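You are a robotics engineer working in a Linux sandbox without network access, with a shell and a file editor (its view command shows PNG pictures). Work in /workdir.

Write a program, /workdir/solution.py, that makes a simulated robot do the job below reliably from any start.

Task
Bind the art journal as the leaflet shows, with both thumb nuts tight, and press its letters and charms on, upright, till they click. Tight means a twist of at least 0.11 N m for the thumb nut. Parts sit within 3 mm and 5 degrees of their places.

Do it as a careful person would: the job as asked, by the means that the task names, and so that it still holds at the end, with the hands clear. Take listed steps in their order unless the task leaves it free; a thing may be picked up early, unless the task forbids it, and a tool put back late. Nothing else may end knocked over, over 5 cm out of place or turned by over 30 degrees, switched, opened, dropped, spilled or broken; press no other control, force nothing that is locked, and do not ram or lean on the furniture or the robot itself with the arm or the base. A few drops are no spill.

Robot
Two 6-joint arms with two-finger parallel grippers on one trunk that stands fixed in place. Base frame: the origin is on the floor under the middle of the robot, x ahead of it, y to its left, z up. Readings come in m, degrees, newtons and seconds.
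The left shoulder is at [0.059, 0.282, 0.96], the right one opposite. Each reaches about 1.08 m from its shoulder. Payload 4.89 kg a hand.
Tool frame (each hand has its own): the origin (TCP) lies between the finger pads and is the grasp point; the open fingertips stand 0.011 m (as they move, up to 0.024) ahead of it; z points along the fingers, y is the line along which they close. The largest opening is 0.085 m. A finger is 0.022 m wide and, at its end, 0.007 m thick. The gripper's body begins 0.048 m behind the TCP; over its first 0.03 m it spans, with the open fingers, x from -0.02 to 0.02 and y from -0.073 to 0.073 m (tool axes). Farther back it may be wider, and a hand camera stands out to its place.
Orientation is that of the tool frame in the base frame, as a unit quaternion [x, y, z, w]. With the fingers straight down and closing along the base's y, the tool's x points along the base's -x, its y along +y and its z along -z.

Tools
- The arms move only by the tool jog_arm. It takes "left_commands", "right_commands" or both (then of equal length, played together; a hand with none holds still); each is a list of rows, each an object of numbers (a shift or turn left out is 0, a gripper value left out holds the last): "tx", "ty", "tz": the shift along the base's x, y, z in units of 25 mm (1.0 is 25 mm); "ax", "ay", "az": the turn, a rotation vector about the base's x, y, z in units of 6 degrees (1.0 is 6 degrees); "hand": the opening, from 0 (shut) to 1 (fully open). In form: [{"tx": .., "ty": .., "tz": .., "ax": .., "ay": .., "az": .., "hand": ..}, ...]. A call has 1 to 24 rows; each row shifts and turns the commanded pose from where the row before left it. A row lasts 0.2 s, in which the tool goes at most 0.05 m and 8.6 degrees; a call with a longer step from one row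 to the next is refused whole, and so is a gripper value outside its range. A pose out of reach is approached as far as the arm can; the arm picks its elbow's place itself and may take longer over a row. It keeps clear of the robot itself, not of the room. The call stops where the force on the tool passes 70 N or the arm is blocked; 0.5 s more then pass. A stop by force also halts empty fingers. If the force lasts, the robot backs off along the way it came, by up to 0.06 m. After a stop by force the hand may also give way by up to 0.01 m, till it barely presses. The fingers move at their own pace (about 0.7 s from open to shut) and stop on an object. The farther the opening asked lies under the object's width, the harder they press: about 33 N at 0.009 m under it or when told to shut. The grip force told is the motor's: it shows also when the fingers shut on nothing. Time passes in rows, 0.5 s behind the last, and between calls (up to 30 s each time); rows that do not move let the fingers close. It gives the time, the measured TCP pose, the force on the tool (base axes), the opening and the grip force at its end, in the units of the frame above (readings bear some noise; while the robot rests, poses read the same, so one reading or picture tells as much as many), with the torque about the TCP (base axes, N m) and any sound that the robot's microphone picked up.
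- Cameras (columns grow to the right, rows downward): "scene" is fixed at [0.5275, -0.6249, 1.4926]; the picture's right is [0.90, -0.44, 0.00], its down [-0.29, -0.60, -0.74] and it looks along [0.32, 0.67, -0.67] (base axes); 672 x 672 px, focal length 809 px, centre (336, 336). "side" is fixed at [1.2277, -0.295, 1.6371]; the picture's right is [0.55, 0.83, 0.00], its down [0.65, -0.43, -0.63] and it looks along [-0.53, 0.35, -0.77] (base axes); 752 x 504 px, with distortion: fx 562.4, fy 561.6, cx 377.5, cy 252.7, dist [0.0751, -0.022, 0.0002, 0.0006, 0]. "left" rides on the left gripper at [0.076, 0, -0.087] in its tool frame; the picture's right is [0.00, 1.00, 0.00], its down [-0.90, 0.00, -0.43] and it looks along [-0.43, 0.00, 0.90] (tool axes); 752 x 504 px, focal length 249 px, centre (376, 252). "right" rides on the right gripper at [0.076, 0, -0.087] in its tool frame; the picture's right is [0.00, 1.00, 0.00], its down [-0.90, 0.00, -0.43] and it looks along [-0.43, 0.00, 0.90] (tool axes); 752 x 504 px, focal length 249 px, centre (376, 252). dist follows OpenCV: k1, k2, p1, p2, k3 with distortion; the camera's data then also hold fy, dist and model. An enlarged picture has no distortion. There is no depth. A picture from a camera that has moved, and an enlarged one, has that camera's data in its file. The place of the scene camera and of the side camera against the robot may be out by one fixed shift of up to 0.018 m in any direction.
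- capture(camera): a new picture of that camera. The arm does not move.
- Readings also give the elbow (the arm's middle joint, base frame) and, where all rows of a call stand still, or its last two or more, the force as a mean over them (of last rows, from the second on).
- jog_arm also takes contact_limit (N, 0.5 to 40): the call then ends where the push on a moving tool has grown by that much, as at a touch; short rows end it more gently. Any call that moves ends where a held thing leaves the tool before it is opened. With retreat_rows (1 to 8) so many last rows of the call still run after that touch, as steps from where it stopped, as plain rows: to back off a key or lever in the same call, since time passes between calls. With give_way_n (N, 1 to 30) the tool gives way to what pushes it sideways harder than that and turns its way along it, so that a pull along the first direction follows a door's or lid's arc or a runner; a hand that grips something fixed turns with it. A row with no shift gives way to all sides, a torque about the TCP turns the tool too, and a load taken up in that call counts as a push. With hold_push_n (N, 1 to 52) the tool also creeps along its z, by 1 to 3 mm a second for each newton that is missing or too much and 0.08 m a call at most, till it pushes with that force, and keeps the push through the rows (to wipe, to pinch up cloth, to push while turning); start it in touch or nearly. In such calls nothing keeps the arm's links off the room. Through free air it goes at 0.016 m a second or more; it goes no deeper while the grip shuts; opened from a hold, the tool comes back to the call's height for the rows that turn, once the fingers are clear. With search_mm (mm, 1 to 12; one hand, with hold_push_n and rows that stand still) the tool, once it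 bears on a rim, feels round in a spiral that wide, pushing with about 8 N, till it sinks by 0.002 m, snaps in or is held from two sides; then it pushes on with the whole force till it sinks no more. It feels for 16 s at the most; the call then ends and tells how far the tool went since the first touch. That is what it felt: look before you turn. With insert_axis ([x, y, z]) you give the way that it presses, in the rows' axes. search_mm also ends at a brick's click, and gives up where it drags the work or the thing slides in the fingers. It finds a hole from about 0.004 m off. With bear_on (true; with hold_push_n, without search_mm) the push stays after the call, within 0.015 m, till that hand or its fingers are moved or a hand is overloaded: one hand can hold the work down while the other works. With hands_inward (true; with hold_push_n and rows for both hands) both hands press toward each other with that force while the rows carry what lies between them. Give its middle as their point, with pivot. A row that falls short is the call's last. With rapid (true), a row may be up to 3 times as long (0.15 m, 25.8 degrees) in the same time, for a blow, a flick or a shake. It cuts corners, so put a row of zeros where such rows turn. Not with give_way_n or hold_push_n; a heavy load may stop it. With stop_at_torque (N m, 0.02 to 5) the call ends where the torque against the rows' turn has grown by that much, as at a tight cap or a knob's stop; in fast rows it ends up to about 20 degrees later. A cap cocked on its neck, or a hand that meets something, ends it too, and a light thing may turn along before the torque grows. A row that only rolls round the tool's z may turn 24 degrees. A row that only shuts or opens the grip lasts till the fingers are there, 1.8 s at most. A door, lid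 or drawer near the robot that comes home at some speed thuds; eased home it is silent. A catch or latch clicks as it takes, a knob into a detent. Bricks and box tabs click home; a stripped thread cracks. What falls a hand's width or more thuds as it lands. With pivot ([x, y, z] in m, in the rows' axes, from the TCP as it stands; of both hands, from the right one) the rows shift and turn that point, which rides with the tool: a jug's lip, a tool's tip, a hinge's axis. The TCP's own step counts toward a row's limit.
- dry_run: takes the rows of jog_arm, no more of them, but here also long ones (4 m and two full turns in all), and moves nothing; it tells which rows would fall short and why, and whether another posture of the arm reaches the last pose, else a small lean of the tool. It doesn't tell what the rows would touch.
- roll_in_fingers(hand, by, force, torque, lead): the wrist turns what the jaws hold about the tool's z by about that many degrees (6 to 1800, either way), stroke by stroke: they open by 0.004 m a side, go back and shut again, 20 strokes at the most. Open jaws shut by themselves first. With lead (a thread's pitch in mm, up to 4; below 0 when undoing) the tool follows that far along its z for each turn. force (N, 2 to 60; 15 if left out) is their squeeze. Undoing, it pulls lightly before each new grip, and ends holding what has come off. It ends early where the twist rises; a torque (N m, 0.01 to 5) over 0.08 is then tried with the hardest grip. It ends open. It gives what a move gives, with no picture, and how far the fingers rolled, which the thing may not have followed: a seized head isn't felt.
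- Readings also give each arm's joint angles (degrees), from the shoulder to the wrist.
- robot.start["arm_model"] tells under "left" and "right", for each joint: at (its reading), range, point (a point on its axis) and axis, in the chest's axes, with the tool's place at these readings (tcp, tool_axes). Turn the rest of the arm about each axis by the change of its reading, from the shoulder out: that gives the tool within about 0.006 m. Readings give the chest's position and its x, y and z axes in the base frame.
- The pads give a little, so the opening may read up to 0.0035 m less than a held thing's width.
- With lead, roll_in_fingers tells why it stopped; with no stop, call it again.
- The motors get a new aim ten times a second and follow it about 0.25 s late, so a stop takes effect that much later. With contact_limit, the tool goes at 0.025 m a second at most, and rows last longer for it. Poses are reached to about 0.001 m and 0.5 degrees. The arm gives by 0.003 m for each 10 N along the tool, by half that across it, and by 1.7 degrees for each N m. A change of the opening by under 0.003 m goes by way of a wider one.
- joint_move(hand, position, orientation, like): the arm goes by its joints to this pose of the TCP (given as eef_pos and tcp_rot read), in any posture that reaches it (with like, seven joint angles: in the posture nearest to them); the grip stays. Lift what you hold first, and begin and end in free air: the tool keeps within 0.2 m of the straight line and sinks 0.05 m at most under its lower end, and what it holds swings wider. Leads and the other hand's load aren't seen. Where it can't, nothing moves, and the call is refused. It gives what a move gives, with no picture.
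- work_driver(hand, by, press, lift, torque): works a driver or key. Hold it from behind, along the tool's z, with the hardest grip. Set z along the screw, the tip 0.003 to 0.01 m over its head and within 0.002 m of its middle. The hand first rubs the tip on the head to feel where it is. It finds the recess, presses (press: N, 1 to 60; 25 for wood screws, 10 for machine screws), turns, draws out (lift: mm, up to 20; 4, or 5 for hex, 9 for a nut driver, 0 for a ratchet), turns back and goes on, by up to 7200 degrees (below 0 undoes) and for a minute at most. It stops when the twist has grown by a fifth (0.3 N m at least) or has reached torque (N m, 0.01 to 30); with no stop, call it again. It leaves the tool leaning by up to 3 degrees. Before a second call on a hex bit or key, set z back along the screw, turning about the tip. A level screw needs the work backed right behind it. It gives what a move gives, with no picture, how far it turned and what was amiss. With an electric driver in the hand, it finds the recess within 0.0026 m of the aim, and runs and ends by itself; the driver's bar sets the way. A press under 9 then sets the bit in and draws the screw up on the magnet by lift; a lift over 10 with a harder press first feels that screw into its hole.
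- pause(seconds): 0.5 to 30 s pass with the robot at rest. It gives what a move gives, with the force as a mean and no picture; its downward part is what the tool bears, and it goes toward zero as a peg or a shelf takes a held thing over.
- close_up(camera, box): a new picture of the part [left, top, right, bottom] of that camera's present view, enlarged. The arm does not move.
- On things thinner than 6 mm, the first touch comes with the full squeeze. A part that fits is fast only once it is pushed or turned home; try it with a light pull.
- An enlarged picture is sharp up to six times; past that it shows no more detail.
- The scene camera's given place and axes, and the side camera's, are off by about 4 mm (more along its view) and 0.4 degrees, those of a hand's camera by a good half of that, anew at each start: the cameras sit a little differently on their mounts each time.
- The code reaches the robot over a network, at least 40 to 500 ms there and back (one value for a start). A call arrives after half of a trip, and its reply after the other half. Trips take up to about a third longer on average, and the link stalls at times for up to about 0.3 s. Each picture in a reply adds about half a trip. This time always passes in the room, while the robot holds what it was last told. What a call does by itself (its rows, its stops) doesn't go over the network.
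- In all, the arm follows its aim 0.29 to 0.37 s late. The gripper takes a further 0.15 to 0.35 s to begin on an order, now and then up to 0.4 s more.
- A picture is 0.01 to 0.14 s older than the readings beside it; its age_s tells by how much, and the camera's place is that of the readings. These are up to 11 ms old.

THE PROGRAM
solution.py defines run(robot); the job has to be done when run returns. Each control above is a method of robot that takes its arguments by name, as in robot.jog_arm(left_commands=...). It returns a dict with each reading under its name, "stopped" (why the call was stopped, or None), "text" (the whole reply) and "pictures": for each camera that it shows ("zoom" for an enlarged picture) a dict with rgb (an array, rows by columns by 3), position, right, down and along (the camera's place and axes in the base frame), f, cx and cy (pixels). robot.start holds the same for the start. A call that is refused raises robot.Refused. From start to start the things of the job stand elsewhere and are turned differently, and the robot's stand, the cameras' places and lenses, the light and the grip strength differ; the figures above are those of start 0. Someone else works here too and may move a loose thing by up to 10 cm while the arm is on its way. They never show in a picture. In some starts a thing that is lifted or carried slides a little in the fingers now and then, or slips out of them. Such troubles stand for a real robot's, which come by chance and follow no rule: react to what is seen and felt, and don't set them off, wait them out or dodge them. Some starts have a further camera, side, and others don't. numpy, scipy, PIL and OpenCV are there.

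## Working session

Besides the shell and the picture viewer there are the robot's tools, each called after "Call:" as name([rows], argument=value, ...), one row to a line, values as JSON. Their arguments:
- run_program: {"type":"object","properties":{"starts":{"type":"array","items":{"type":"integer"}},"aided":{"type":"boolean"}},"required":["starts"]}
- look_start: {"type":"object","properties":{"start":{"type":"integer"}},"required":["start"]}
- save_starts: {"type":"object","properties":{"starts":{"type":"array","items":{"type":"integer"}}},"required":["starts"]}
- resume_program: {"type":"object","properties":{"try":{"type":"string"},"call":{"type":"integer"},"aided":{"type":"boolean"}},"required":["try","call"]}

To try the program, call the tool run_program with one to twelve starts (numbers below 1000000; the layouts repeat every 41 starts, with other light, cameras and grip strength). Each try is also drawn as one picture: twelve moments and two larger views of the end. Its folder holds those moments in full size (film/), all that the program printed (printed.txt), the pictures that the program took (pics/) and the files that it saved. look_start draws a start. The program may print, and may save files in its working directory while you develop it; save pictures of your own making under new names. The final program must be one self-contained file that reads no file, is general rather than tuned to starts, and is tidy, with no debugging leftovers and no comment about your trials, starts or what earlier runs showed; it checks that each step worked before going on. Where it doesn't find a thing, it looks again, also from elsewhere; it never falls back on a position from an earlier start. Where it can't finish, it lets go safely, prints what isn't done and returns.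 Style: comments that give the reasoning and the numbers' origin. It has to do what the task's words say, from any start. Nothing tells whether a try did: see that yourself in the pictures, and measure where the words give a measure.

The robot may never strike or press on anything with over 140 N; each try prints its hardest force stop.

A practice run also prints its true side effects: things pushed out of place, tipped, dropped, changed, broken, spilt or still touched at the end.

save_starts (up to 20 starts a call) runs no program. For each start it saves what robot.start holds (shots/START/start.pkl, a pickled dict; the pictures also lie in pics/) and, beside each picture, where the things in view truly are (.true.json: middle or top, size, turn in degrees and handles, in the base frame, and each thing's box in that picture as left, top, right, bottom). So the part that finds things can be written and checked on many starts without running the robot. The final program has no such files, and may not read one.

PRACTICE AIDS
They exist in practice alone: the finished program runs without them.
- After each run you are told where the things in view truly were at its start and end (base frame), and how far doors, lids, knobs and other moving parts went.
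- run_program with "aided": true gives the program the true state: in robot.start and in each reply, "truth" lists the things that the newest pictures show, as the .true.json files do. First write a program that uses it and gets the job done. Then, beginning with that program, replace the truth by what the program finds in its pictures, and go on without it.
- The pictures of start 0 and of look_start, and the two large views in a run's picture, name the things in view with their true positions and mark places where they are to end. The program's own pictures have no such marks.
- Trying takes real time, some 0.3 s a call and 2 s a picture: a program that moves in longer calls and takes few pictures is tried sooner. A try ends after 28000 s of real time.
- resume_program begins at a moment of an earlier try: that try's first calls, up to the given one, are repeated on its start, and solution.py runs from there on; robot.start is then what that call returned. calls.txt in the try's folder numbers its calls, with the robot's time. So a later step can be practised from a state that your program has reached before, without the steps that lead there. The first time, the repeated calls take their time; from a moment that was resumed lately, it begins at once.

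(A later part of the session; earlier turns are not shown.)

```bash
cd /workdir; cat src/70_fitting.py src/80_job.py
```

```text
# ======================================================================
# Putting a held part into its seat
# ======================================================================

def held(arm):
    """The load, with its pose in the base frame."""
    return arm.load.at(arm.pose @ arm.load.pose)


def from_the_side(arm):
    return arm.pose.R[2, 2] > -0.5


def measure_load(arm, bench, views):
    """Sees how the load sits in the fingers; it may have slid or turned
    between the pads. Gives how far (m) any of it is from where it was thought."""
    kind, before = arm.load.kind, held(arm)
    solids = bench.solids()
    scans = [Scan(view, solids) for view in views]
    pads = arm.load.pose.inverse() @ Pose(EZ * 0.015)
    # The hand's own picture hardly tells a shift along its line of sight.
    leeway = (3, 0.4, 0.7, 0.4, 1.5, 0.4) if all(view.arm is arm for view in views) else (4, 1, 4, 1, 5, 1)
    part = measure(kind, before.pose, scans, solids, leeway, pads)
    starts = [before.pose @ pads @ Pose(np.array([x, 0, z]) * MM, turn(EY, degrees)) @ pads.inverse()
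              for x, z, degrees in itertools.product((-5, 0, 5), (-4, 0, 4, 8), range(-20, 21, 4))]
    for pose in climb(kind, scans, starts, 3, 0.4, np.array([1, 0.1, 1, 0.1, 1, 0.1]), pads)[:2]:
        other = measure(kind, pose, scans, solids, (4, 0.6, 4, 0.6, 5, 0.6), pads)
        if other.rank > part.rank + 0.06:
            part = other
    if part.support < 0.3:
        raise Mishap(f"the {kind.name} does not show in the fingers", before.pose.p)
    # Its knurls make a nut seem up to 4 mm nearer than it is, so unless it has
    # plainly slid, the grasp tells more.
    if (kind is NUT and np.linalg.norm(part.pose.p - before.pose.p) < 4.5 * MM
            and angle_between(part.pose.R[:, 2], before.pose.R[:, 2]) < 6):
        return 0.0
    arm.load = part.at(arm.pose.inverse() @ part.pose)
    return np.linalg.norm(part.pose(kind.probes) - before.pose(kind.probes), axis=1).max()


def watch_load(arm, bench, closely):
    """Measures the load with the camera that sees it best; closely, with both."""
    part, views = held(arm), []
    if closely or from_the_side(arm):
        beside = part.pose.p + bench.frame.R @ [-0.1, -0.17 * arm.side, 0.13] * (1.3 if part.kind in SHEETS else 1)
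        eye = bench.at(*ABOVE_JOURNAL) if from_the_side(arm) else beside
        views.append(view_from(arm.other, bench, part.surroundings(0.012), eye))
    if closely or not from_the_side(arm):
        views.append(arm.look(part.surroundings(0.012)))
    return measure_load(arm, bench, views)


def hover_over(arm, bench, mouth, depth, closely):
    """Holds the load over the pose mouth, and makes sure that, as it now sits
    in the fingers, the hand can lower it from there by depth."""
    travel(arm, bench, mouth.shifted(6 * MM * EZ) @ arm.load.pose.inverse(), rest=2)
    if watch_load(arm, bench, closely) > 3 * MM and not closely and not from_the_side(arm):
        watch_load(arm, bench, True)
    tool = mouth.shifted(-depth * EZ) @ arm.load.pose.inverse()
    if arm.slack(tool) < 2 * MM or clearance(hand_spheres(round(arm.opening / MM)), [tool], bench.solids())[0] < 0:
        raise Mishap(f"the {arm.load.kind.name} has slid too far in the fingers", mouth.p)


def align(arm, pose, about, within):
    """Brings the load to the pose. The arm's aim turns in half degrees, so
    straight moves then centre the point that matters."""
    arm.move(pose @ arm.load.pose.inverse(), step=0.02, rest=2)
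    for _ in range(2):
        miss = (pose(about) - held(arm).pose(about)) * (1, 1, 0)
        if np.abs(miss).max() > within:
            arm.move(arm.pose.shifted(miss), rest=2)


def sunk(arm, mouth, about=np.zeros(3)):
    """How far the load is below the pose."""
    return (mouth(about) - held(arm).pose(about))[2]


def thread_on(arm, bench, mouth, depth, about=np.zeros(3)):
    """Lowers the load, by depth, onto the two posts, which it meets in the
    pose mouth. Their tips catch it from about a millimetre off. Where it
    stands on them instead, it looks again and then tries to each side."""
    sides = [(0, 0)] * 3 + [(1, 0), (-1, 0), (0, 1), (0, -1), (0, 0), (1, 1), (-1, -1), (1, -1), (-1, 1), (2, 0), (-2, 0)]
    for attempt, side in enumerate(sides):
        if side == (0, 0):
            hover_over(arm, bench, mouth, depth, closely=attempt > 1)
        align(arm, mouth.shifted(np.r_[side, 3] * MM), about, 0.62 * MM)
        arm.move(arm.pose.shifted(-(depth + 3 * MM) * EZ), step=0.003, limit=3.5)
        if sunk(arm, mouth, about) > min(0.55 * depth, 4 * MM):
            return
        arm.move(arm.pose.shifted(EZ * (sunk(arm, mouth, about) + 6 * MM)), rest=1)
    raise Mishap(f"the {arm.load.kind.name} does not go onto the posts", mouth.p)


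def feel_on(arm, bench, mouth, depth, force, is_on, closely=False):
    """Lowers the load onto a post or a stud, which it meets in the pose
    mouth. Unless is_on says that it went on, it feels round for the hole."""
    hover_over(arm, bench, mouth, depth, closely)
    align(arm, mouth.shifted(3 * MM * EZ), np.zeros(3), 0.8 * MM)
    arm.move(arm.pose.shifted(-(depth + 7 * MM) * EZ), step=0.003, limit=3)
    if not is_on():
        arm.jog([{}] * 2, hold_push_n=force, search_mm=3.5, insert_axis=[0, 0, -1])


def lower(arm, bench, opening, tool):
    """Goes down from the pose as far as the opened fingers will have room."""
    drops = np.arange(0, 60) * MM
    room = clearance(hand_spheres(round(opening / MM)), [tool.shifted(-drop * EZ) for drop in drops],
                     [solid for solid in bench.solids() if solid.name != "post"])
    arm.move(tool.shifted(-drops[max(0, np.argmax(np.r_[room, 0] < 2 * MM) - 1)] * EZ), step=0.005, limit=5)


def pat(arm, bench, part, force=8):
    """Presses on a part's middle with the shut fingertips. Gives how much
    higher (m) it lies than its pose says."""
    top = part.pose([0, 0, part.kind.size[2] / 2])
    yaw = round(arm.unwound(arm.pose)[1] / 180) * 180 if part.kind.long else 0
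    for lean in (0, 6, 12, 18, 24, 30):
        touch = fingertips_on(part.boxes(), top, turn(np.cross(EZ, unit(arm.shoulder - top)), lean) @ hand_axes(yaw))
        if arm.slack(touch.shifted(0.02 * EZ)) > 3 * MM:
            break
    travel(arm, bench, touch.shifted(0.012 * EZ), opening=0, rest=3)
    arm.move(touch.shifted(-4 * MM * EZ), step=0.005, limit=force)
    proud = (arm.pose.p - touch.p)[2]
    rise(arm, bench)
    return proud


def fell_into(bench, seated, height):
    """Whether a part like this one has by itself come to lie in its seat, or
    up to height over it. It then no longer counts as loose."""
    kind = seated.kind
    for part in bench.lying(kind):
        *aside, up = seated.pose.local(part.pose.p)
        askew = 0 if kind is NUT else wrapped(part.pose.yaw - seated.pose.yaw, 180 if kind.plain else 360)
        if np.abs(aside).max() < 3 * MM and -3 * MM < up < height and part.pose.tilt < 10 and abs(askew) < 4:
            bench.loose.remove(part)
            return True
    return False


# ======================================================================
# Pages, cover, strips and bar
# ======================================================================

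SPINE = np.array([0, POSTS[0][1], 0]) * MM
ABOVE_JOURNAL = (5, 35, 310)


def lay_aside(arm, bench):
    """Lays the held sheet on the stack, clear of the posts and jutting out at
    the front, where it can be gripped afresh. Gives that place."""
    kind = arm.load.kind
    place = bench.level(-32 * from_the_side(arm), -18, bench.stack_top + 8 + kind.size[2] / MM / 2)
    rise(arm, bench)
    travel(arm, bench, place.shifted(0.015 * EZ) @ arm.load.pose.inverse())
    arm.move(arm.pose.shifted(-0.025 * EZ), step=0.005, limit=3)
    arm.release(min(arm.opening + 12 * MM, FULL_OPENING))
    back_off(arm)
    return place.p


def bind_sheet(crew, bench, kind):
    """Threads a page or the cover onto the posts."""
    half = kind.size[2] / MM / 2
    top = bench.stack_top + (0 if kind is PAGES[0] else STRIP.size[2] / MM) + 2 * half
    sheet = Part(kind, bench.level(0, 0, top - half))
    if not fell_into(bench, sheet, 6 * MM):
        arm = fetch(crew, bench, kind, [sheet.pose])
        thread_on(arm, bench, bench.level(0, 0, POST_TIP + half), 5 * MM, SPINE)
        # With its spine dipped it goes farther down the posts before the lower
        # finger meets the stack. It slides down the rest when it is let go.
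        hinge = Pose(held(arm).pose(SPINE), bench.frame.R)
        opening = min(arm.opening + 8 * MM, FULL_OPENING)
        lower(arm, bench, opening, hinge @ Pose(R=turn(EX, -6 * from_the_side(arm))) @ hinge.inverse() @ arm.pose)
        arm.release(opening)
        back_off(arm)
        if not from_the_side(arm) or arm is crew.left:
            park(arm, bench)
        view, solids = view_from(crew.left, bench, sheet.surroundings(0.012), bench.at(*ABOVE_JOURNAL)), bench.solids()
        seen = measure(kind, sheet.pose, [Scan(view, solids)], solids, (2, 2, 4, 3, 1, 1))
        if seen.support < 0.45 or seen.merit < 0.1 or np.abs((seen.pose(SPINE) - sheet.pose(SPINE))[:2]).max() > 2.5 * MM:
            raise Mishap(f"the {kind.name} is not on the posts", sheet.pose.p)
    bench.fitted.append(sheet)
    bench.stack_top, bench.on_top = top, sheet.boxes()[1:]


def lay_strip(crew, bench, kind):
    """Threads a spacer strip or the spine bar onto the posts and pats it down."""
    half = kind.size[2] / MM / 2
    strip = Part(kind, bench.level(0, POSTS[0][1], bench.stack_top + half))
    arm = crew.left
    if not fell_into(bench, strip, 6 * MM):
        seats = [bench.level(0, POSTS[0][1], POST_TIP - 8 + half, yaw) for yaw in (0, 180)]
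        arm = fetch(crew, bench, kind, seats)
        opening = arm.opening + 6 * MM
        seat = serves(arm, bench, arm.load, arm.opening, seats) or seats[0]
        thread_on(arm, bench, seat.shifted(8 * MM * EZ), 7 * MM)
        lower(arm, bench, opening, arm.pose)
        # An end that stood on a post would by now have turned it in the fingers.
        watch_load(arm, bench, False)
        if abs(held(arm).pose.R[2, 0]) > math.sin(math.radians(4.5)):
            raise Mishap(f"the {kind.name} stands on a post", seat.p)
        arm.release(opening)
        arm.move(arm.pose.shifted(0.02 * EZ))
    # The height at which it bears also tells that the sheet under it lies flat.
    if abs(pat(arm, bench, strip)) > 2 * MM and abs(pat(arm, bench, strip, 20)) > 2 * MM:
        raise Mishap(f"the {kind.name} does not lie flat on the stack", strip.pose.p)
    bench.fitted.append(strip)
    bench.on_top += strip.boxes()


# ======================================================================
# Thumb nuts
# ======================================================================

NUT_SINKS = 2.5 * MM    # how far a nut drops over a post's tip before its thread bears
FREE_RUN = 1750         # degrees that it is sure to run from there: it has 4.3 mm to go, 0.8 mm a turn
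TIGHT = 0.2             # N m; the task asks for 0.11, and a reading may be 0.05 out
NUT_OPENING = 0.027


def seated_nut(bench, post):
    """Tightening presses the stack together by about a millimetre."""
    return Part(NUT, bench.level(*post, bench.stack_top + (BAR.size[2] + NUT.size[2] / 2) / MM - 1))


def swing(tool, axis, degrees, step):
    """Rows that turn the hand about the upright line through a point, and
    the pose in which they end."""
    count = max(1, math.ceil(abs(degrees) / step))
    places = [axis + turn(EZ, degrees * k / count) @ (tool.p - axis) for k in range(count + 1)]
    rows = [dict(zip(("tx", "ty", "tz", "az"), np.r_[(b - a) / ROW_SHIFT, degrees / count / ROW_TURN].tolist()))
            for a, b in zip(places, places[1:])]
    return rows, Pose(places[-1], turn(EZ, degrees) @ tool.R)


class Strokes:
    """The strokes with which a hand turns a nut on its post, from the yaw
    first to the yaw last. Where the post is too far off for an upright hand,
    the hand leans and goes round on a cone."""

    def __init__(self, arm, bench, post):
        self.arm = arm
        # Fingertips that rubbed on the bar would feel like a tight nut.
        self.tip = bench.at(*post, bench.stack_top + BAR.size[2] / MM + 3.5)
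        solids = [solid for solid in bench.solids() if np.linalg.norm((solid.pose.p - self.tip)[:2]) > 5 * MM]
        yaws = arm.unwound(Pose(self.tip, DOWN))[1] + np.arange(200, -201, -5)
        for self.lean, least in ((0, 150), (5, 170), (8, 150), (12, 130), (16, 110), (20, 90), (24, 70), (28, 40)):
            tools = [self.pose(yaw) for yaw in yaws]
            free = clearance(hand_spheres(round(NUT_OPENING / MM)), tools, solids) > 1.5 * MM
            free &= [arm.slack(tool) > 3 * MM and abs(arm.unwound(tool)[1] - yaw) < 5 for tool, yaw in zip(tools, yaws)]
            run = max((list(run) for ok, run in itertools.groupby(yaws, dict(zip(yaws, free)).get) if ok), key=len, default=[0])
            if run[0] - run[-1] >= least:
                # The last degrees are kept for trying the nut's twist.
                self.first, self.last = run[0], run[-1] + 5
                return
        raise Trouble("a thumb nut is out of reach")

    @property
    def yaw(self):
        return self.arm.unwound(self.arm.pose)[1]

    @property
    def fast(self):
        return MOST_TURN if self.lean else MOST_ROLL

    def pose(self, yaw):
        """The tool on the nut, the fingertips' lower corner at the height of tip."""
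        axes, raised = hand_axes(yaw, self.lean), PAD_HALF_WIDTH * math.sin(math.radians(self.lean))
        return Pose(self.tip + EZ * raised - axes[:, 2] * fingertip(NUT.size[0]), axes)

    def regrip(self, yaw):
        """Lets go, swings to the yaw and grips anew."""
        rows, end = swing(self.arm.pose, self.tip, yaw - self.yaw, self.fast)
        rows += self.arm.rows_through([self.pose(yaw)], 0.02, end)
        self.arm.jog([{"hand": NUT_OPENING / FULL_OPENING}] + rows + [{}, {"hand": 0}], give_way_n=30)
        if abs(self.arm.opening - NUT.size[0]) > 4 * MM:
            self.leave()
            raise Mishap("the thumb nut is not on its post", self.tip)

    def turn_to(self, yaw, step):
        """Tells whether the nut ran free. A light push follows the thread."""
        return self.arm.jog(swing(self.arm.pose, self.tip, yaw - self.yaw, step)[0], hold_push_n=2, stop_at_torque=TIGHT)

    def resists(self):
        """Winds the wrist up by degrees; tells whether the nut holds the twist."""
        for _ in range(5):
            self.arm.jog(swing(self.arm.pose, self.tip, -1.5, MOST_TURN)[0] + [{}, {}], give_way_n=30)
            if abs(self.arm.reading("wrist_torque")[2]) > TIGHT:
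                return True
        return False

    def leave(self):
        self.arm.grip(NUT_OPENING)
        self.arm.move(self.arm.pose.shifted(0.03 * EZ))


def tighten(crew, bench, post, free_run=0):
    """Turns a nut down till it holds the twist; slowly after its free run."""
    arm = crew.left
    strokes = Strokes(arm, bench, post)
    start = strokes.pose(np.clip(strokes.yaw, strokes.last, strokes.first))
    park(crew.right, bench)
    if np.linalg.norm(arm.pose.p - start.p) > 0.02:
        travel(arm, bench, start.shifted(0.025 * EZ), NUT_OPENING, rest=2)
    arm.move(start, step=0.01, limit=6)
    turned = 0
    while turned < 1.7 * FREE_RUN:
        strokes.regrip(strokes.first)
        if turned >= free_run and strokes.resists():
            return strokes.leave()
        slow = turned + strokes.first - strokes.last > free_run
        ran = strokes.turn_to(strokes.last, MOST_TURN if slow else strokes.fast)
        turned += max(strokes.first - strokes.yaw, 30)
        if not ran and strokes.resists():
            return strokes.leave()
    strokes.leave()
    raise Mishap("the thumb nut does not get tight", strokes.tip)


def screw_nut(crew, bench, post):
    """Sets a thumb nut on the post and screws it down."""
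    nut, free_run = seated_nut(bench, post), 0
    if not fell_into(bench, nut, 7 * MM):
        seats = [bench.level(*post, POST_TIP + NUT.size[2] / MM / 2, yaw) for yaw in range(0, 360, 15)]
        arm = fetch(crew, bench, NUT, seats)
        mouth = serves(arm, bench, arm.load, arm.opening, seats) or seats[0]
        feel_on(arm, bench, mouth, NUT_SINKS, 8, lambda: sunk(arm, mouth) > 0.7 * NUT_SINKS)
        if sunk(arm, mouth) > 2.2 * NUT_SINKS:
            raise Mishap("the thumb nut misses the post", mouth.p)
        # From here on it is never pulled: a thread that had caught would lift
        # the journal out of the jig. A short turn under a light push starts it.
        turns = [swing(arm.pose, nut.pose.p, degrees, MOST_TURN) for degrees in (-40, -25, -10)]
        arm.jog(next((rows for rows, end in turns if arm.slack(end) > 2 * MM), [{}]), hold_push_n=3)
        arm.release(NUT_OPENING)
        free_run = FREE_RUN
    tighten(crew, bench, post, free_run)
    if pat(crew.left, bench, nut) > 2.2 * MM:
        raise Trouble("a thumb nut jams before it is down on the bar")
    bench.fitted.append(nut)
    bench.on_top += nut.boxes()


# ======================================================================
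# Letters and charms
# ======================================================================

STUD_HEIGHT = 4 * MM


def journal_views(crew, bench):
    park(crew.right, bench)
    points = Part(COVER, bench.level(0, 0, bench.stack_top)).surroundings(0.015)
    return [view_from(crew.left, bench, points, bench.at(*eye)) for eye in ((-20, 60, 290), (-120, -60, 260))]


def fitted_cover(bench):
    return next(part for part in bench.fitted if part.kind is COVER)


def measure_cover(crew, bench):
    """Finds the cover's true pose; its holes leave it some play on the posts."""
    cover = fitted_cover(bench)
    solids = [solid for solid in bench.solids() if solid.name not in (COVER.name, "stack")]
    fit = fit_edges(COVER.edges, cover.pose, journal_views(crew, bench), (2, 1.3, 0.9, 0.7), (1, 1, 0.3, 0.3, 0.3, 1), solids)
    if fit.support > 0.4:
        cover.pose = fit.pose


def press_ornament(crew, bench, kind, x, y):
    """Presses a letter or a charm onto its stud till it clicks."""
    ornament = Part(kind, fitted_cover(bench).pose @ Pose([x * MM, y * MM, (COVER.size[2] + kind.size[2]) / 2]))
    if fell_into(bench, ornament, 3 * MM):
        if pat(crew.left, bench, ornament, 18) > 1.5 * MM:
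            raise Mishap(f"the {kind.name} does not go home", ornament.pose.p)
    else:
        arm = fetch(crew, bench, kind, [ornament.pose])
        mouth, clicks = ornament.pose.shifted(STUD_HEIGHT * EZ), crew.clicks
        for attempt in range(4):
            feel_on(arm, bench, mouth, STUD_HEIGHT, 12, lambda: crew.clicks > clicks, closely=attempt > 0)
            if crew.clicks == clicks and sunk(arm, mouth) > 0.4 * STUD_HEIGHT:
                arm.jog([{}] * 6, hold_push_n=20)
            # What is down on the cover is not pulled at, lest the journal come along.
            if crew.clicks > clicks or sunk(arm, mouth) > 0.75 * STUD_HEIGHT:
                arm.release(arm.opening + 5 * MM)
                back_off(arm, 0.03)
                break
            arm.move(arm.pose.shifted(0.015 * EZ))
        if crew.clicks == clicks:
            raise Mishap(f"the {kind.name} does not click on", mouth.p)
    bench.fitted.append(ornament)
    bench.on_top += ornament.boxes()


def inspect(crew, bench):
    """A last look that every letter and charm sits upright in its place."""
    views = journal_views(crew, bench)
    for part in bench.fitted[-len(ORNAMENTS):]:
        solids = [solid for solid in bench.solids() if np.linalg.norm(solid.pose.p - part.pose.p) > 5 * MM]
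        seen = measure(part.kind, part.pose, [Scan(view, solids) for view in views], solids)
        off = np.abs(seen.pose.offset_from(part.pose))
        if seen.merit < 0.15 or off[:3].max() > 3 * MM or off[5] > math.radians(5):
            raise Trouble(f"the {part.kind.name} does not show in its place")
# ======================================================================
# The job
# ======================================================================

def leaflet_steps():
    """The steps in the leaflet's order: a name, a function and its details."""
    for sheet, strip in zip(SHEETS, [STRIP] * len(PAGES) + [BAR]):
        yield f"the {sheet.name}", bind_sheet, sheet
        yield f"the {strip.name} on the {sheet.name}", lay_strip, strip
    yield "the near thumb nut", screw_nut, POSTS[0]
    yield "the far thumb nut", screw_nut, POSTS[1]
    # The second nut presses the stack down further, which may ease the first.
    yield "tightening the near thumb nut again", tighten, POSTS[0]
    yield "measuring the cover's studs", measure_cover
    for ornament in ORNAMENTS:
        yield f"the {ornament[0].name}", press_ornament, *ornament
    yield "the last check", inspect


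def empty_hand(arm, bench):
    """Lays down what the hand holds and takes it up out of the work. Gives
    the place of what it laid down, if anything."""
    if arm.load:
        if arm.load.kind in SHEETS:
            return lay_aside(arm, bench)
        rise(arm, bench)
        return set_down(arm, bench)
    if clearance(arm.spheres(), [arm.pose], bench.solids())[0] < 0.01:
        back_off(arm)
    return None


def recover(crew, bench, mishap):
    """Frees the hands and sees how things lie where the mishap was."""
    points = [empty_hand(arm, bench) for arm in (crew.left, crew.right)]
    points = [point for point in points if point is not None] or [mishap.point]
    for point in points:
        look_round(crew, bench, point, 0.14)


def persist(crew, bench, step, *details):
    """Does a step of the job, beginning it anew after each mishap."""
    mishap = None
    for _ in range(8):
        try:
            if mishap:
                recover(crew, bench, mishap)
            return step(crew, bench, *details)
        except Mishap as latest:
            print(f"Trying again: {latest}.")
            mishap = latest
    raise Trouble(str(mishap))


def clear_hands(crew, bench):
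    for arm in (crew.left, crew.right):
        try:
            empty_hand(arm, bench)
            park(arm, bench)
        except (Trouble, Mishap) as trouble:
            print(f"The {arm.name} hand stays where it is: {trouble}.")


def run(robot):
    crew, bench, to_do = Crew(robot), None, list(leaflet_steps())
    try:
        bench = survey(crew)
        while to_do:
            persist(crew, bench, *to_do[0][1:])
            to_do.pop(0)
        print("The journal is bound, and its letters and charms are on.")
    except (Trouble, Mishap) as trouble:
        print(f"Stopped: {trouble}. Not done: {', '.join(step[0] for step in to_do)}.")
    if bench:
        clear_hands(crew, bench)
```

```bash
cd /workdir; cat src/65_handling.py src/50_motion.py
```

```text
# ======================================================================
# Picking up, setting down and sliding
# ======================================================================

def confirm(arm, bench, part):
    """The part as it shows to the hand that is about to take it. The hand has
    to go by feel if it sees too little, as of a sheet's edge, and also where
    it has doubted before and other views have since borne the pose out."""
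    if part.kind in SHEETS:
        return part
    solids = bench.solids(part)
    scans = showing([Scan(arm.look(part.surroundings()), solids)], part.pose(part.kind.probes))
    if not scans:
        return part
    # One picture tells little of height and tilt, so those are kept.
    seen = measure(part.kind, part.pose, scans, solids, (3, 3, 0.01, 0.01, 0.01, 4), Pose(R=part.pose.R.T))
    if seen.support > 0.35 and seen.merit > 0.12 and np.linalg.norm(seen.pose.p - part.pose.p) < 4 * MM:
        return seen
    if any(np.linalg.norm(part.pose.p - point) < 2 * MM for point in bench.doubted):
        return part
    bench.doubted.append(part.pose.p)
    raise Mishap(f"the {part.kind.name} is not where it was seen", part.pose.p)


def pick_up(bench, grasp):
    arm, part, tool = grasp.arm, grasp.part, grasp.tool
    park(arm.other, bench)
    # The grasp counts as failed till it has worked.
    bench.failed_grasps.append(tool)
    travel(arm, bench, tool.shifted(-APPROACH * tool.R[:, 2]), grasp.opening, rest=2)
    seen = confirm(arm, bench, part)
    tool, part.pose = seen.pose @ part.pose.inverse() @ tool, seen.pose
    # Whatever comes of it, the part will not stay as it lay.
    bench.loose.remove(part)
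    arm.move(tool.shifted(-0.025 * tool.R[:, 2]), tool, step=0.01, limit=5)
    if (tool.p - arm.pose.p) @ tool.R[:, 2] > 2 * MM:
        back_off(arm)
        raise Mishap(f"the fingers do not get round the {part.kind.name}", part.pose.p)
    # The jaws centre the part; along them it stays where it lay.
    load = grasp.load.at(grasp.load.pose.shifted(arm.pose.local(tool.p) * (1, 0, 1)))
    arm.grip(0)
    if arm.opening < grasp.width - 3.5 * MM and not grasp.direct:
        # It lay askew and has swung round between the pads.
        side = load.pose.R[:, np.argmin(np.abs(part.kind.size - arm.opening))]
        load.pose = Pose(load.pose.p, least_turn(side, EY * np.sign(side[1])) @ load.pose.R)
    # The pads give by up to 3.5 mm, and a nut's knurls stand 2.5 mm proud.
    gripped = arm.opening > 1.5 * MM and (abs(arm.opening - grasp.width) < 3.5 * MM or not grasp.direct)
    arm.load = load if gripped else None
    # A sheet that stands has to rise above the others in the rack.
    lifts = (0.03, 0.14) if part.kind in SHEETS and abs(part.pose.R[2, 2]) < 0.7 else (0.025,)
    if not gripped or not arm.move(arm.pose.shifted(lifts[0] * EZ), step=0.01, limit=12):
        arm.release(grasp.opening)
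        back_off(arm)
        raise Mishap(f"the {part.kind.name} did not come up with the jaws", part.pose.p)
    bench.failed_grasps.pop()
    if lifts[1:]:
        arm.move(arm.pose.shifted((lifts[1] - lifts[0]) * EZ), step=0.025)


def back_off(arm, distance=APPROACH):
    arm.move(arm.pose.shifted(-distance * arm.pose.R[:, 2]), step=0.015)


def rise(arm, bench):
    """Goes straight up till the fingers and their load are over the posts."""
    spheres = arm.spheres()
    spheres = spheres[spheres[:, 2] > 0]
    lift = bench.at(0, 0, POST_TIP + 12)[2] - arm.pose(spheres[:, :3])[:, 2].min()
    if lift > 0:
        arm.move(arm.pose.shifted(lift * EZ), step=0.02, limit=15 if arm.load else None)


def fingertips_on(solids, point, axes):
    """The pose in which the shut hand, coming down on the point, meets the solids."""
    tools = [Pose(point + EZ * up - axes[:, 2] * fingertip(0), axes) for up in np.arange(0, 0.04, 0.25 * MM)]
    return tools[np.argmax(clearance(hand_spheres(0), tools, solids) > 0)]


def free_places(arm, bench, kind, yaw):
    """Poses for the part to lie flat in, each with a cost that is lower for
    more room round it, on the mat, and in easy reach of both arms."""
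    places = [(x, y, 0) for x in range(-70, 41, 10) for y in range(-130, 390, 10)]
    places += [(x, y, TABLE_TOP) for x in range(-70, 41, 10) for y in range(450, 491, 10)]
    places = np.array(places, float)
    outline = np.c_[kind.skin[::len(kind.skin) // 40, :2], np.full(len(kind.skin[::len(kind.skin) // 40]), 3 * MM)]
    points = bench.frame(places[:, None] * MM + outline @ turn(EZ, yaw).T)
    obstacles = [solid for solid in bench.solids() if solid.name not in ("table", "mat")]
    room = np.min([solid.distance(points).min(1) for solid in obstacles], axis=0) / MM
    spans = bench.place_of(points)
    fits = (room > 4) & (np.abs(spans[..., 0]).max(1) < MAT_SIZE[0] / 2 - 2) & (
        np.abs(spans[..., 1] - MAT_SIZE[1] / 2).min(1) > np.where(places[:, 2] < 0, 20, 5))
    costs = 2 * np.maximum(30 - room, 0) + 0.15 * np.abs(places[:, 0] + 30) + 15 * (places[:, 2] < 0)
    poses = [bench.level(x, y, z + kind.size[2] / MM / 2, yaw) for x, y, z in places[fits]]
    short = [[max(0, 0.02 - either.slack(Pose(pose.p, DOWN))) / MM for either in (arm, arm.crew.left)] for pose in poses]
    return list(zip(costs[fits] + np.reshape(short, (-1, 2)) @ (0.5, 0.5), poses))


def set_down(arm, bench):
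    """Lays the load in a free place, as nearly flat as the hand can lean."""
    load, solids = arm.load, bench.solids()
    opening = min(arm.opening + 10 * MM, FULL_OPENING)
    spheres, options = arm.spheres(arm.opening, opening), []
    for yaw in range(0, 360, 45):
        places = sorted(free_places(arm, bench, load.kind, yaw), key=lambda place: place[0])
        for flip, most_lean in itertools.product((0, 180) if load.kind.plain else (0,), (45, 35, 22, 10)):
            axes = bench.frame.R @ turn(EZ, yaw) @ turn(EX, flip) @ load.pose.R.T
            lean = angle_between(axes[:, 2], -EZ)
            tilt = max(0, lean - most_lean)
            axes = turn(np.cross(axes[:, 2] + 0.01 * axes[:, 0], -EZ), tilt) @ axes
            # Either the part or the fingers come down on the ground first.
            underside = -(load.spheres()[:, :3] @ axes[2]).min()
            lowest = (spheres[:, 3] - spheres[:, :3] @ axes[2]).max()
            cost = tilt + 0.3 * (lean - tilt) + 0.1 * abs(lean_and_yaw(axes)[1]) + 3 * (lowest - underside) / MM
            for more, place in places[:150:3]:
                point = place.p - (axes @ load.pose.p) * (1, 1, 0) + EZ * (lowest - load.kind.size[2] / 2)
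                options.append((cost + more + 30 * np.linalg.norm(point - arm.pose.p), Pose(point, axes), place))
    for _, tool, place in sorted(options, key=lambda option: option[0]):
        ways = [tool.shifted(EZ * up - tool.R[:, 2] * back) for up, back in ((0.004, 0), (0.02, 0), (0.004, 0.02), (0, APPROACH))]
        if min(map(arm.slack, ways)) > 6 * MM and clearance(spheres, ways, solids).min() > 3 * MM:
            break
    else:
        raise Trouble(f"there is no room to set the {load.kind.name} down")
    travel(arm, bench, tool.shifted(0.02 * EZ))
    arm.move(tool.shifted(-3 * MM * EZ), step=0.005, limit=3)
    arm.release(opening)
    back_off(arm)
    return place.p


def steps_along(shift, start=np.zeros(3)):
    count = math.ceil(np.linalg.norm(shift) / (4 * MM))
    return [Pose(start + shift * k / count) for k in range(count + 1)]


def helpful_shifts(crew, bench, part):
    """Straight shifts over the ground that make the part easier to get at."""
    solids, body = bench.solids(part), part.spheres()
    touching = min(0, clearance(body, [Pose()], solids)[0]) - 0.7 * MM
    # It must not near the table's edge by more than is safe.
    brink = min(bench.place_of(part.pose.p)[0] - 1, TABLE_FRONT + 12)

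    def slides(shift, start=np.zeros(3)):
        return (bench.place_of(part.pose.p + start + shift)[0] > brink
                and clearance(body, steps_along(shift, start), solids).min() > touching)

    def easy(shift, without):
        return best_grasp(crew, bench, part.at(part.pose.shifted(shift)), without=without, roomy=True)

    ways = [unit(axes @ turn(EZ, degrees) @ EX * (1, 1, 0))
            for axes in (bench.frame.R, turn(EZ, part.pose.yaw)) for degrees in range(0, 360, 45)]
    shifts = [length * way for length in (0.02, 0.035, 0.06, 0.1, 0.15, 0.22, 0.3, 0.38) for way in ways if slides(length * way)]
    yield from (shift for shift in shifts if easy(shift, [part]))
    # Else to where a second shift can bring it nearer, as round the mat's end,
    # or to where only loose things are in the jaws' way.
    nearer = -0.1 * bench.frame.R[:, 0]
    yield from (shift for shift in shifts if slides(nearer, shift) and easy(shift + nearer, [part]))
    small = [other for other in bench.loose if other.kind in SMALL_KINDS]
    if not easy(np.zeros(3), small):
        yield from (shift for shift in shifts if easy(shift, small))


def shoves(crew, bench, part, shift):
    """Ways for a shut hand to give the part the shift: the arm, the pose in
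    which the fingertips come down, their stroke, and whether they push it from
    behind. Else they draw it by friction, and slip by up to half the way."""
    solids, way = bench.solids(part), unit(shift)
    rear = ((part.pose(part.kind.skin) - part.pose.p) @ way).min()
    # A push on a corner would only turn it.
    square = part.kind.round or abs(wrapped(math.degrees(math.atan2(way[1], way[0])) - part.pose.yaw, 90)) < 6
    for behind, aside, lean, yaw, arm in itertools.product(
            (True, False) if square else (False,), (0, 4, -4), range(0, 41, 10), (0, 180, 90, 270), (crew.left, crew.right)):
        point = part.pose.p + way * (rear - 0.016 if behind else 0) + np.cross(EZ, way) * aside * MM - 0.015 * EZ
        axes = turn(np.cross(EZ, unit(arm.shoulder - point)), lean) @ hand_axes(part.pose.yaw + yaw)
        tool, stroke = fingertips_on(bench.ground() if behind else part.boxes(), point, axes), shift
        path = [tool.shifted(step.p + 1.2 * MM * EZ) for step in steps_along(shift + 0.016 * way)]
        if min(map(arm.slack, path)) < 6 * MM or clearance(hand_spheres(0), path, solids).min() < MM:
            continue
        if behind:
            gaps = clearance(hand_spheres(0), path[:6], part.boxes())
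            if gaps[0] < 3 * MM or gaps.min() > -MM:
                continue
            stroke = shift + way * gaps[0]
        yield arm, tool, stroke, behind


def slide(crew, bench, part):
    """Slides a part that the jaws cannot get round towards a place where they
    can. Gives that place, or None if there is no way."""
    choices = ((shift, *shove) for shift in helpful_shifts(crew, bench, part)
               for shove in itertools.islice(shoves(crew, bench, part, shift), 1))
    choices = list(itertools.islice(choices, 5))
    if not choices:
        return None
    shift, arm, tool, stroke, behind = min(choices, key=lambda choice: np.linalg.norm(choice[0]) * (1 if choice[-1] else 4))
    park(arm.other, bench)
    travel(arm, bench, tool.shifted(0.035 * EZ), opening=0, rest=2)
    arm.move(tool.shifted(-4 * MM * EZ), step=0.005, limit=4)
    bench.loose.remove(part)
    if behind and (arm.pose.p - tool.p)[2] < 2.5 * MM:
        arm.move(arm.pose.shifted(1.2 * MM * EZ), arm.pose.shifted(1.2 * MM * EZ + stroke), step=0.005, limit=5)
    elif not behind:
        arm.jog([{}] * 5, hold_push_n=6)
        # Slowly at first, so that the fingers follow as it slips off what it leans on.
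        arm.jog(arm.rows_through([arm.pose.shifted(0.016 * unit(stroke))], 0.0015), hold_push_n=6)
        arm.jog(arm.rows_through([arm.pose.shifted(stroke - 0.008 * unit(stroke))], 0.01), hold_push_n=6)
    arm.move(arm.pose.shifted(-3 * MM * unit(stroke) * behind), arm.pose.shifted(0.04 * EZ))
    return part.pose.p + shift


def restage(crew, bench, grasp):
    """Moves a part to a free place, where it lies better."""
    pick_up(bench, grasp)
    look_round(crew, bench, set_down(grasp.arm, bench), 0.04 + grasp.part.kind.size.max() / 2.5)


def free_up(crew, bench, part):
    """Makes one move towards getting a grasp on a part that has none."""
    above = lying_on(bench, part)
    gaps = {other: clearance(part.spheres(), [Pose()], other.boxes())[0] for other in bench.loose
            if other is not part and other not in above and other.kind in SMALL_KINDS}
    near = sorted((other for other in gaps if gaps[other] < 0.025), key=gaps.get)[:3]
    in_the_way = above + [other for other in near if best_grasp(crew, bench, part, without=[other])]
    # First lift away what is in the way, else slide that or the part itself,
    # else make room for sliding.
    for movers, sliding in ((in_the_way, False), (above + [part] + in_the_way, True), (near, False), (near, True)):
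        for other in movers:
            if sliding:
                point = slide(crew, bench, other)
                if point is not None:
                    return look_round(crew, bench, point)
            elif other.kind in SMALL_KINDS and (other in above or not lying_on(bench, other)):
                grasp = best_grasp(crew, bench, other)
                if grasp:
                    return restage(crew, bench, grasp)
    # Perhaps it does not lie as it seemed to.
    bench.loose.remove(part)
    raise Mishap(f"there is no way to take hold of the {part.kind.name}", part.pose.p)


def move_aside(crew, bench, part):
    """Makes one move towards getting a part to a free place."""
    grasp = None if lying_on(bench, part) else best_grasp(crew, bench, part)
    if grasp:
        restage(crew, bench, grasp)
    else:
        free_up(crew, bench, part)


def clear_the_way(crew, bench):
    """Moves off what has fallen onto the journal and, before the first page,
    what the finished stack would shut in."""
    finished = Bench(bench.frame)
    finished.stack_top, finished.rack_unseen = POST_TIP - 4, False
    sheets = finished.loose = [part for part in bench.loose if part.kind in SHEETS]
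    over = bench.box((-75, 75), (-54, 54), (bench.stack_top, 200), "")

    def in_the_way(part):
        if over.distance(part.pose(part.kind.core)).min() < 0:
            return True
        # Only the strips are needed before the rack is empty.
        return (not bench.fitted and clearance(part.spheres(), [Pose()], bench.jig())[0] < 0.025
                and not best_grasp(crew, finished, part, without=[] if part.kind is STRIP else sheets, roomy=True))

    for _ in range(8):
        part = next((part for part in bench.loose if part.kind in SMALL_KINDS and in_the_way(part)), None)
        if part is None:
            return
        move_aside(crew, bench, part)


def fetch(crew, bench, kind, seats):
    """Gets a part of the kind into a hand, held so that it can be put into
    one of the seats. Gives that hand's arm."""
    for _ in range(10):
        clear_the_way(crew, bench)
        look_for(crew, bench, kind)
        # The ones that lie flattest and were seen best are the likeliest to do.
        parts = sorted(bench.lying(kind), key=lambda part: part.pose.tilt - 30 * part.support)
        grasps = []
        for part in parts:
            if not lying_on(bench, part) and not any(grasp.direct and grasp.cost < 35 for grasp in grasps):
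                grasps += filter(None, [best_grasp(crew, bench, part, seats)])
        if not grasps:
            free_up(crew, bench, parts[0])
            continue
        grasp = min(grasps, key=lambda grasp: grasp.cost)
        if not grasp.direct:
            restage(crew, bench, grasp)
            continue
        pick_up(bench, grasp)
        return grasp.arm
    raise Trouble(f"the {kind.name} cannot be got into a hand the right way up")
# ======================================================================
# Getting about
# ======================================================================

def path_between(arm, a, b, spacing=0.012):
    """The poses that Arm.move passes from a to b."""
    (lean0, yaw0), (lean1, yaw1) = arm.unwound(a), arm.unwound(b)
    swing = math.hypot(math.radians(yaw1 - yaw0), np.linalg.norm(lean1 - lean0))
    count = math.ceil((np.linalg.norm(b.p - a.p) + 0.1 * swing) / spacing) + 1
    return [Pose(a.p + part * (b.p - a.p),
                 cv2.Rodrigues(lean0 + part * (lean1 - lean0))[0] @ hand_axes(yaw0 + part * (yaw1 - yaw0)))
            for part in np.linspace(0, 1, count + 1)]


def route(arm, bench, goal, spheres):
    """Waypoints to the goal: straight if that is clear, else over the top."""
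    start, solids = arm.pose, bench.solids() + arm.other.boxes()
    ends = clearance(spheres, [start, goal], solids)
    wanted = min(0.015, ends.min() - 0.5 * MM)
    best = (-np.inf, None)
    for height in (None, 0.11, 0.14, 0.17, 0.21, 0.26):
        for back in (0, 0.03, 0.08, 0.15) if height else (0,):
            ways = [[goal]]
            if height:
                over = [pose.shifted(EZ * max(0, bench.frame.p[2] + height - pose.p[2]) - back * bench.frame.R[:, 0])
                        for pose in (start, goal)]
                ways = [[over[0], goal], [over[1], goal], over + [goal]]
            for way in ways:
                poses = [p for a, b in zip([start] + way, way) for p in path_between(arm, a, b)]
                if min(arm.slack(pose) for pose in poses[2:] + [goal]) < 0.002:
                    continue
                # The margin grows with the distance from either end.
                away = np.min([[np.linalg.norm(p.p - end.p) for p in poses] for end in (start, goal)], axis=0)
                spare = (clearance(spheres, poses, solids) - np.minimum(0.015, wanted + 0.15 * away)).min()
                if spare >= 0:
                    return way
                best = max(best, (spare, way), key=lambda choice: choice[0])
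    if best[0] + wanted < -1 * MM:
        raise Mishap(f"the {arm.name} arm finds no clear way", goal.p)
    return best[1]


def travel(arm, bench, goal, opening=None, rest=1):
    """Goes to the pose by a clear way."""
    spheres = arm.spheres(arm.opening, arm.opening if opening is None else opening)
    there = np.all(np.abs(goal.offset_from(arm.pose)) < [1.5 * MM] * 3 + [0.02] * 3)
    if there and (opening is None or abs(opening - arm.opening) < MM):
        return
    if not arm.move(*route(arm, bench, goal, spheres), opening=opening, rest=rest):
        raise Mishap(f"the {arm.name} arm was stopped on its way", arm.pose.p)


def park(arm, bench):
    """Takes the arm out of the other one's way."""
    place = np.array([0.48, 0.45 * arm.side, bench.frame.p[2] + 0.27])
    if np.linalg.norm(arm.pose.p - place) > 0.03:
        travel(arm, bench, Pose(place, DOWN), rest=0)


def vantage(arm, bench, points, eye, yaws=range(-120, 121, 15)):
    """A tool pose from which the camera, at the eye or as near to it as the
    arm can get, sees the points past the open fingers."""
    solids, spheres = bench.solids() + arm.other.boxes(), hand_spheres(85)
    _, yaw_now = arm.unwound(arm.pose)
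    home = unit((arm.shoulder - eye) * (1, 1, 0))
    options = []
    for retreat, yaw, pitch in itertools.product(np.arange(0, 0.26, 0.025), yaws, range(-25, 51, 5)):
        axes = hand_axes(yaw, pitch)
        tool = Pose(eye + home * retreat - axes @ CAMERA.p, axes)
        x, y, z = (tool @ CAMERA).local(points).T
        # The picture reaches 45 degrees up and 56 aside; the fingers come in
        # 7 degrees under its middle.
        up, aside = np.degrees(np.arctan2(-y, z)), np.degrees(np.arctan2(np.abs(x), z))
        excess = max(0, up.max() - 43) + max(0, -7 - up.min()) + max(0, aside.max() - 53)
        options.append((5 * excess + 500 * retreat + 0.2 * abs(yaw - yaw_now) + 0.4 * abs(yaw)
                        + 0.4 * abs(pitch - 5) + 0.5 * aside.max(), tool))
    for _, tool in sorted(options, key=lambda option: option[0]):
        if arm.slack(tool) > 0.012 and clearance(spheres, [tool], solids)[0] > 0.02:
            return tool
    raise Mishap(f"the {arm.name} camera has no place to look from", points.mean(0))


def view_from(arm, bench, points, eye, **options):
    """Takes a picture of the points from near the eye."""
    travel(arm, bench, vantage(arm, bench, points, eye, **options), opening=FULL_OPENING)
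    return arm.look(points)
```

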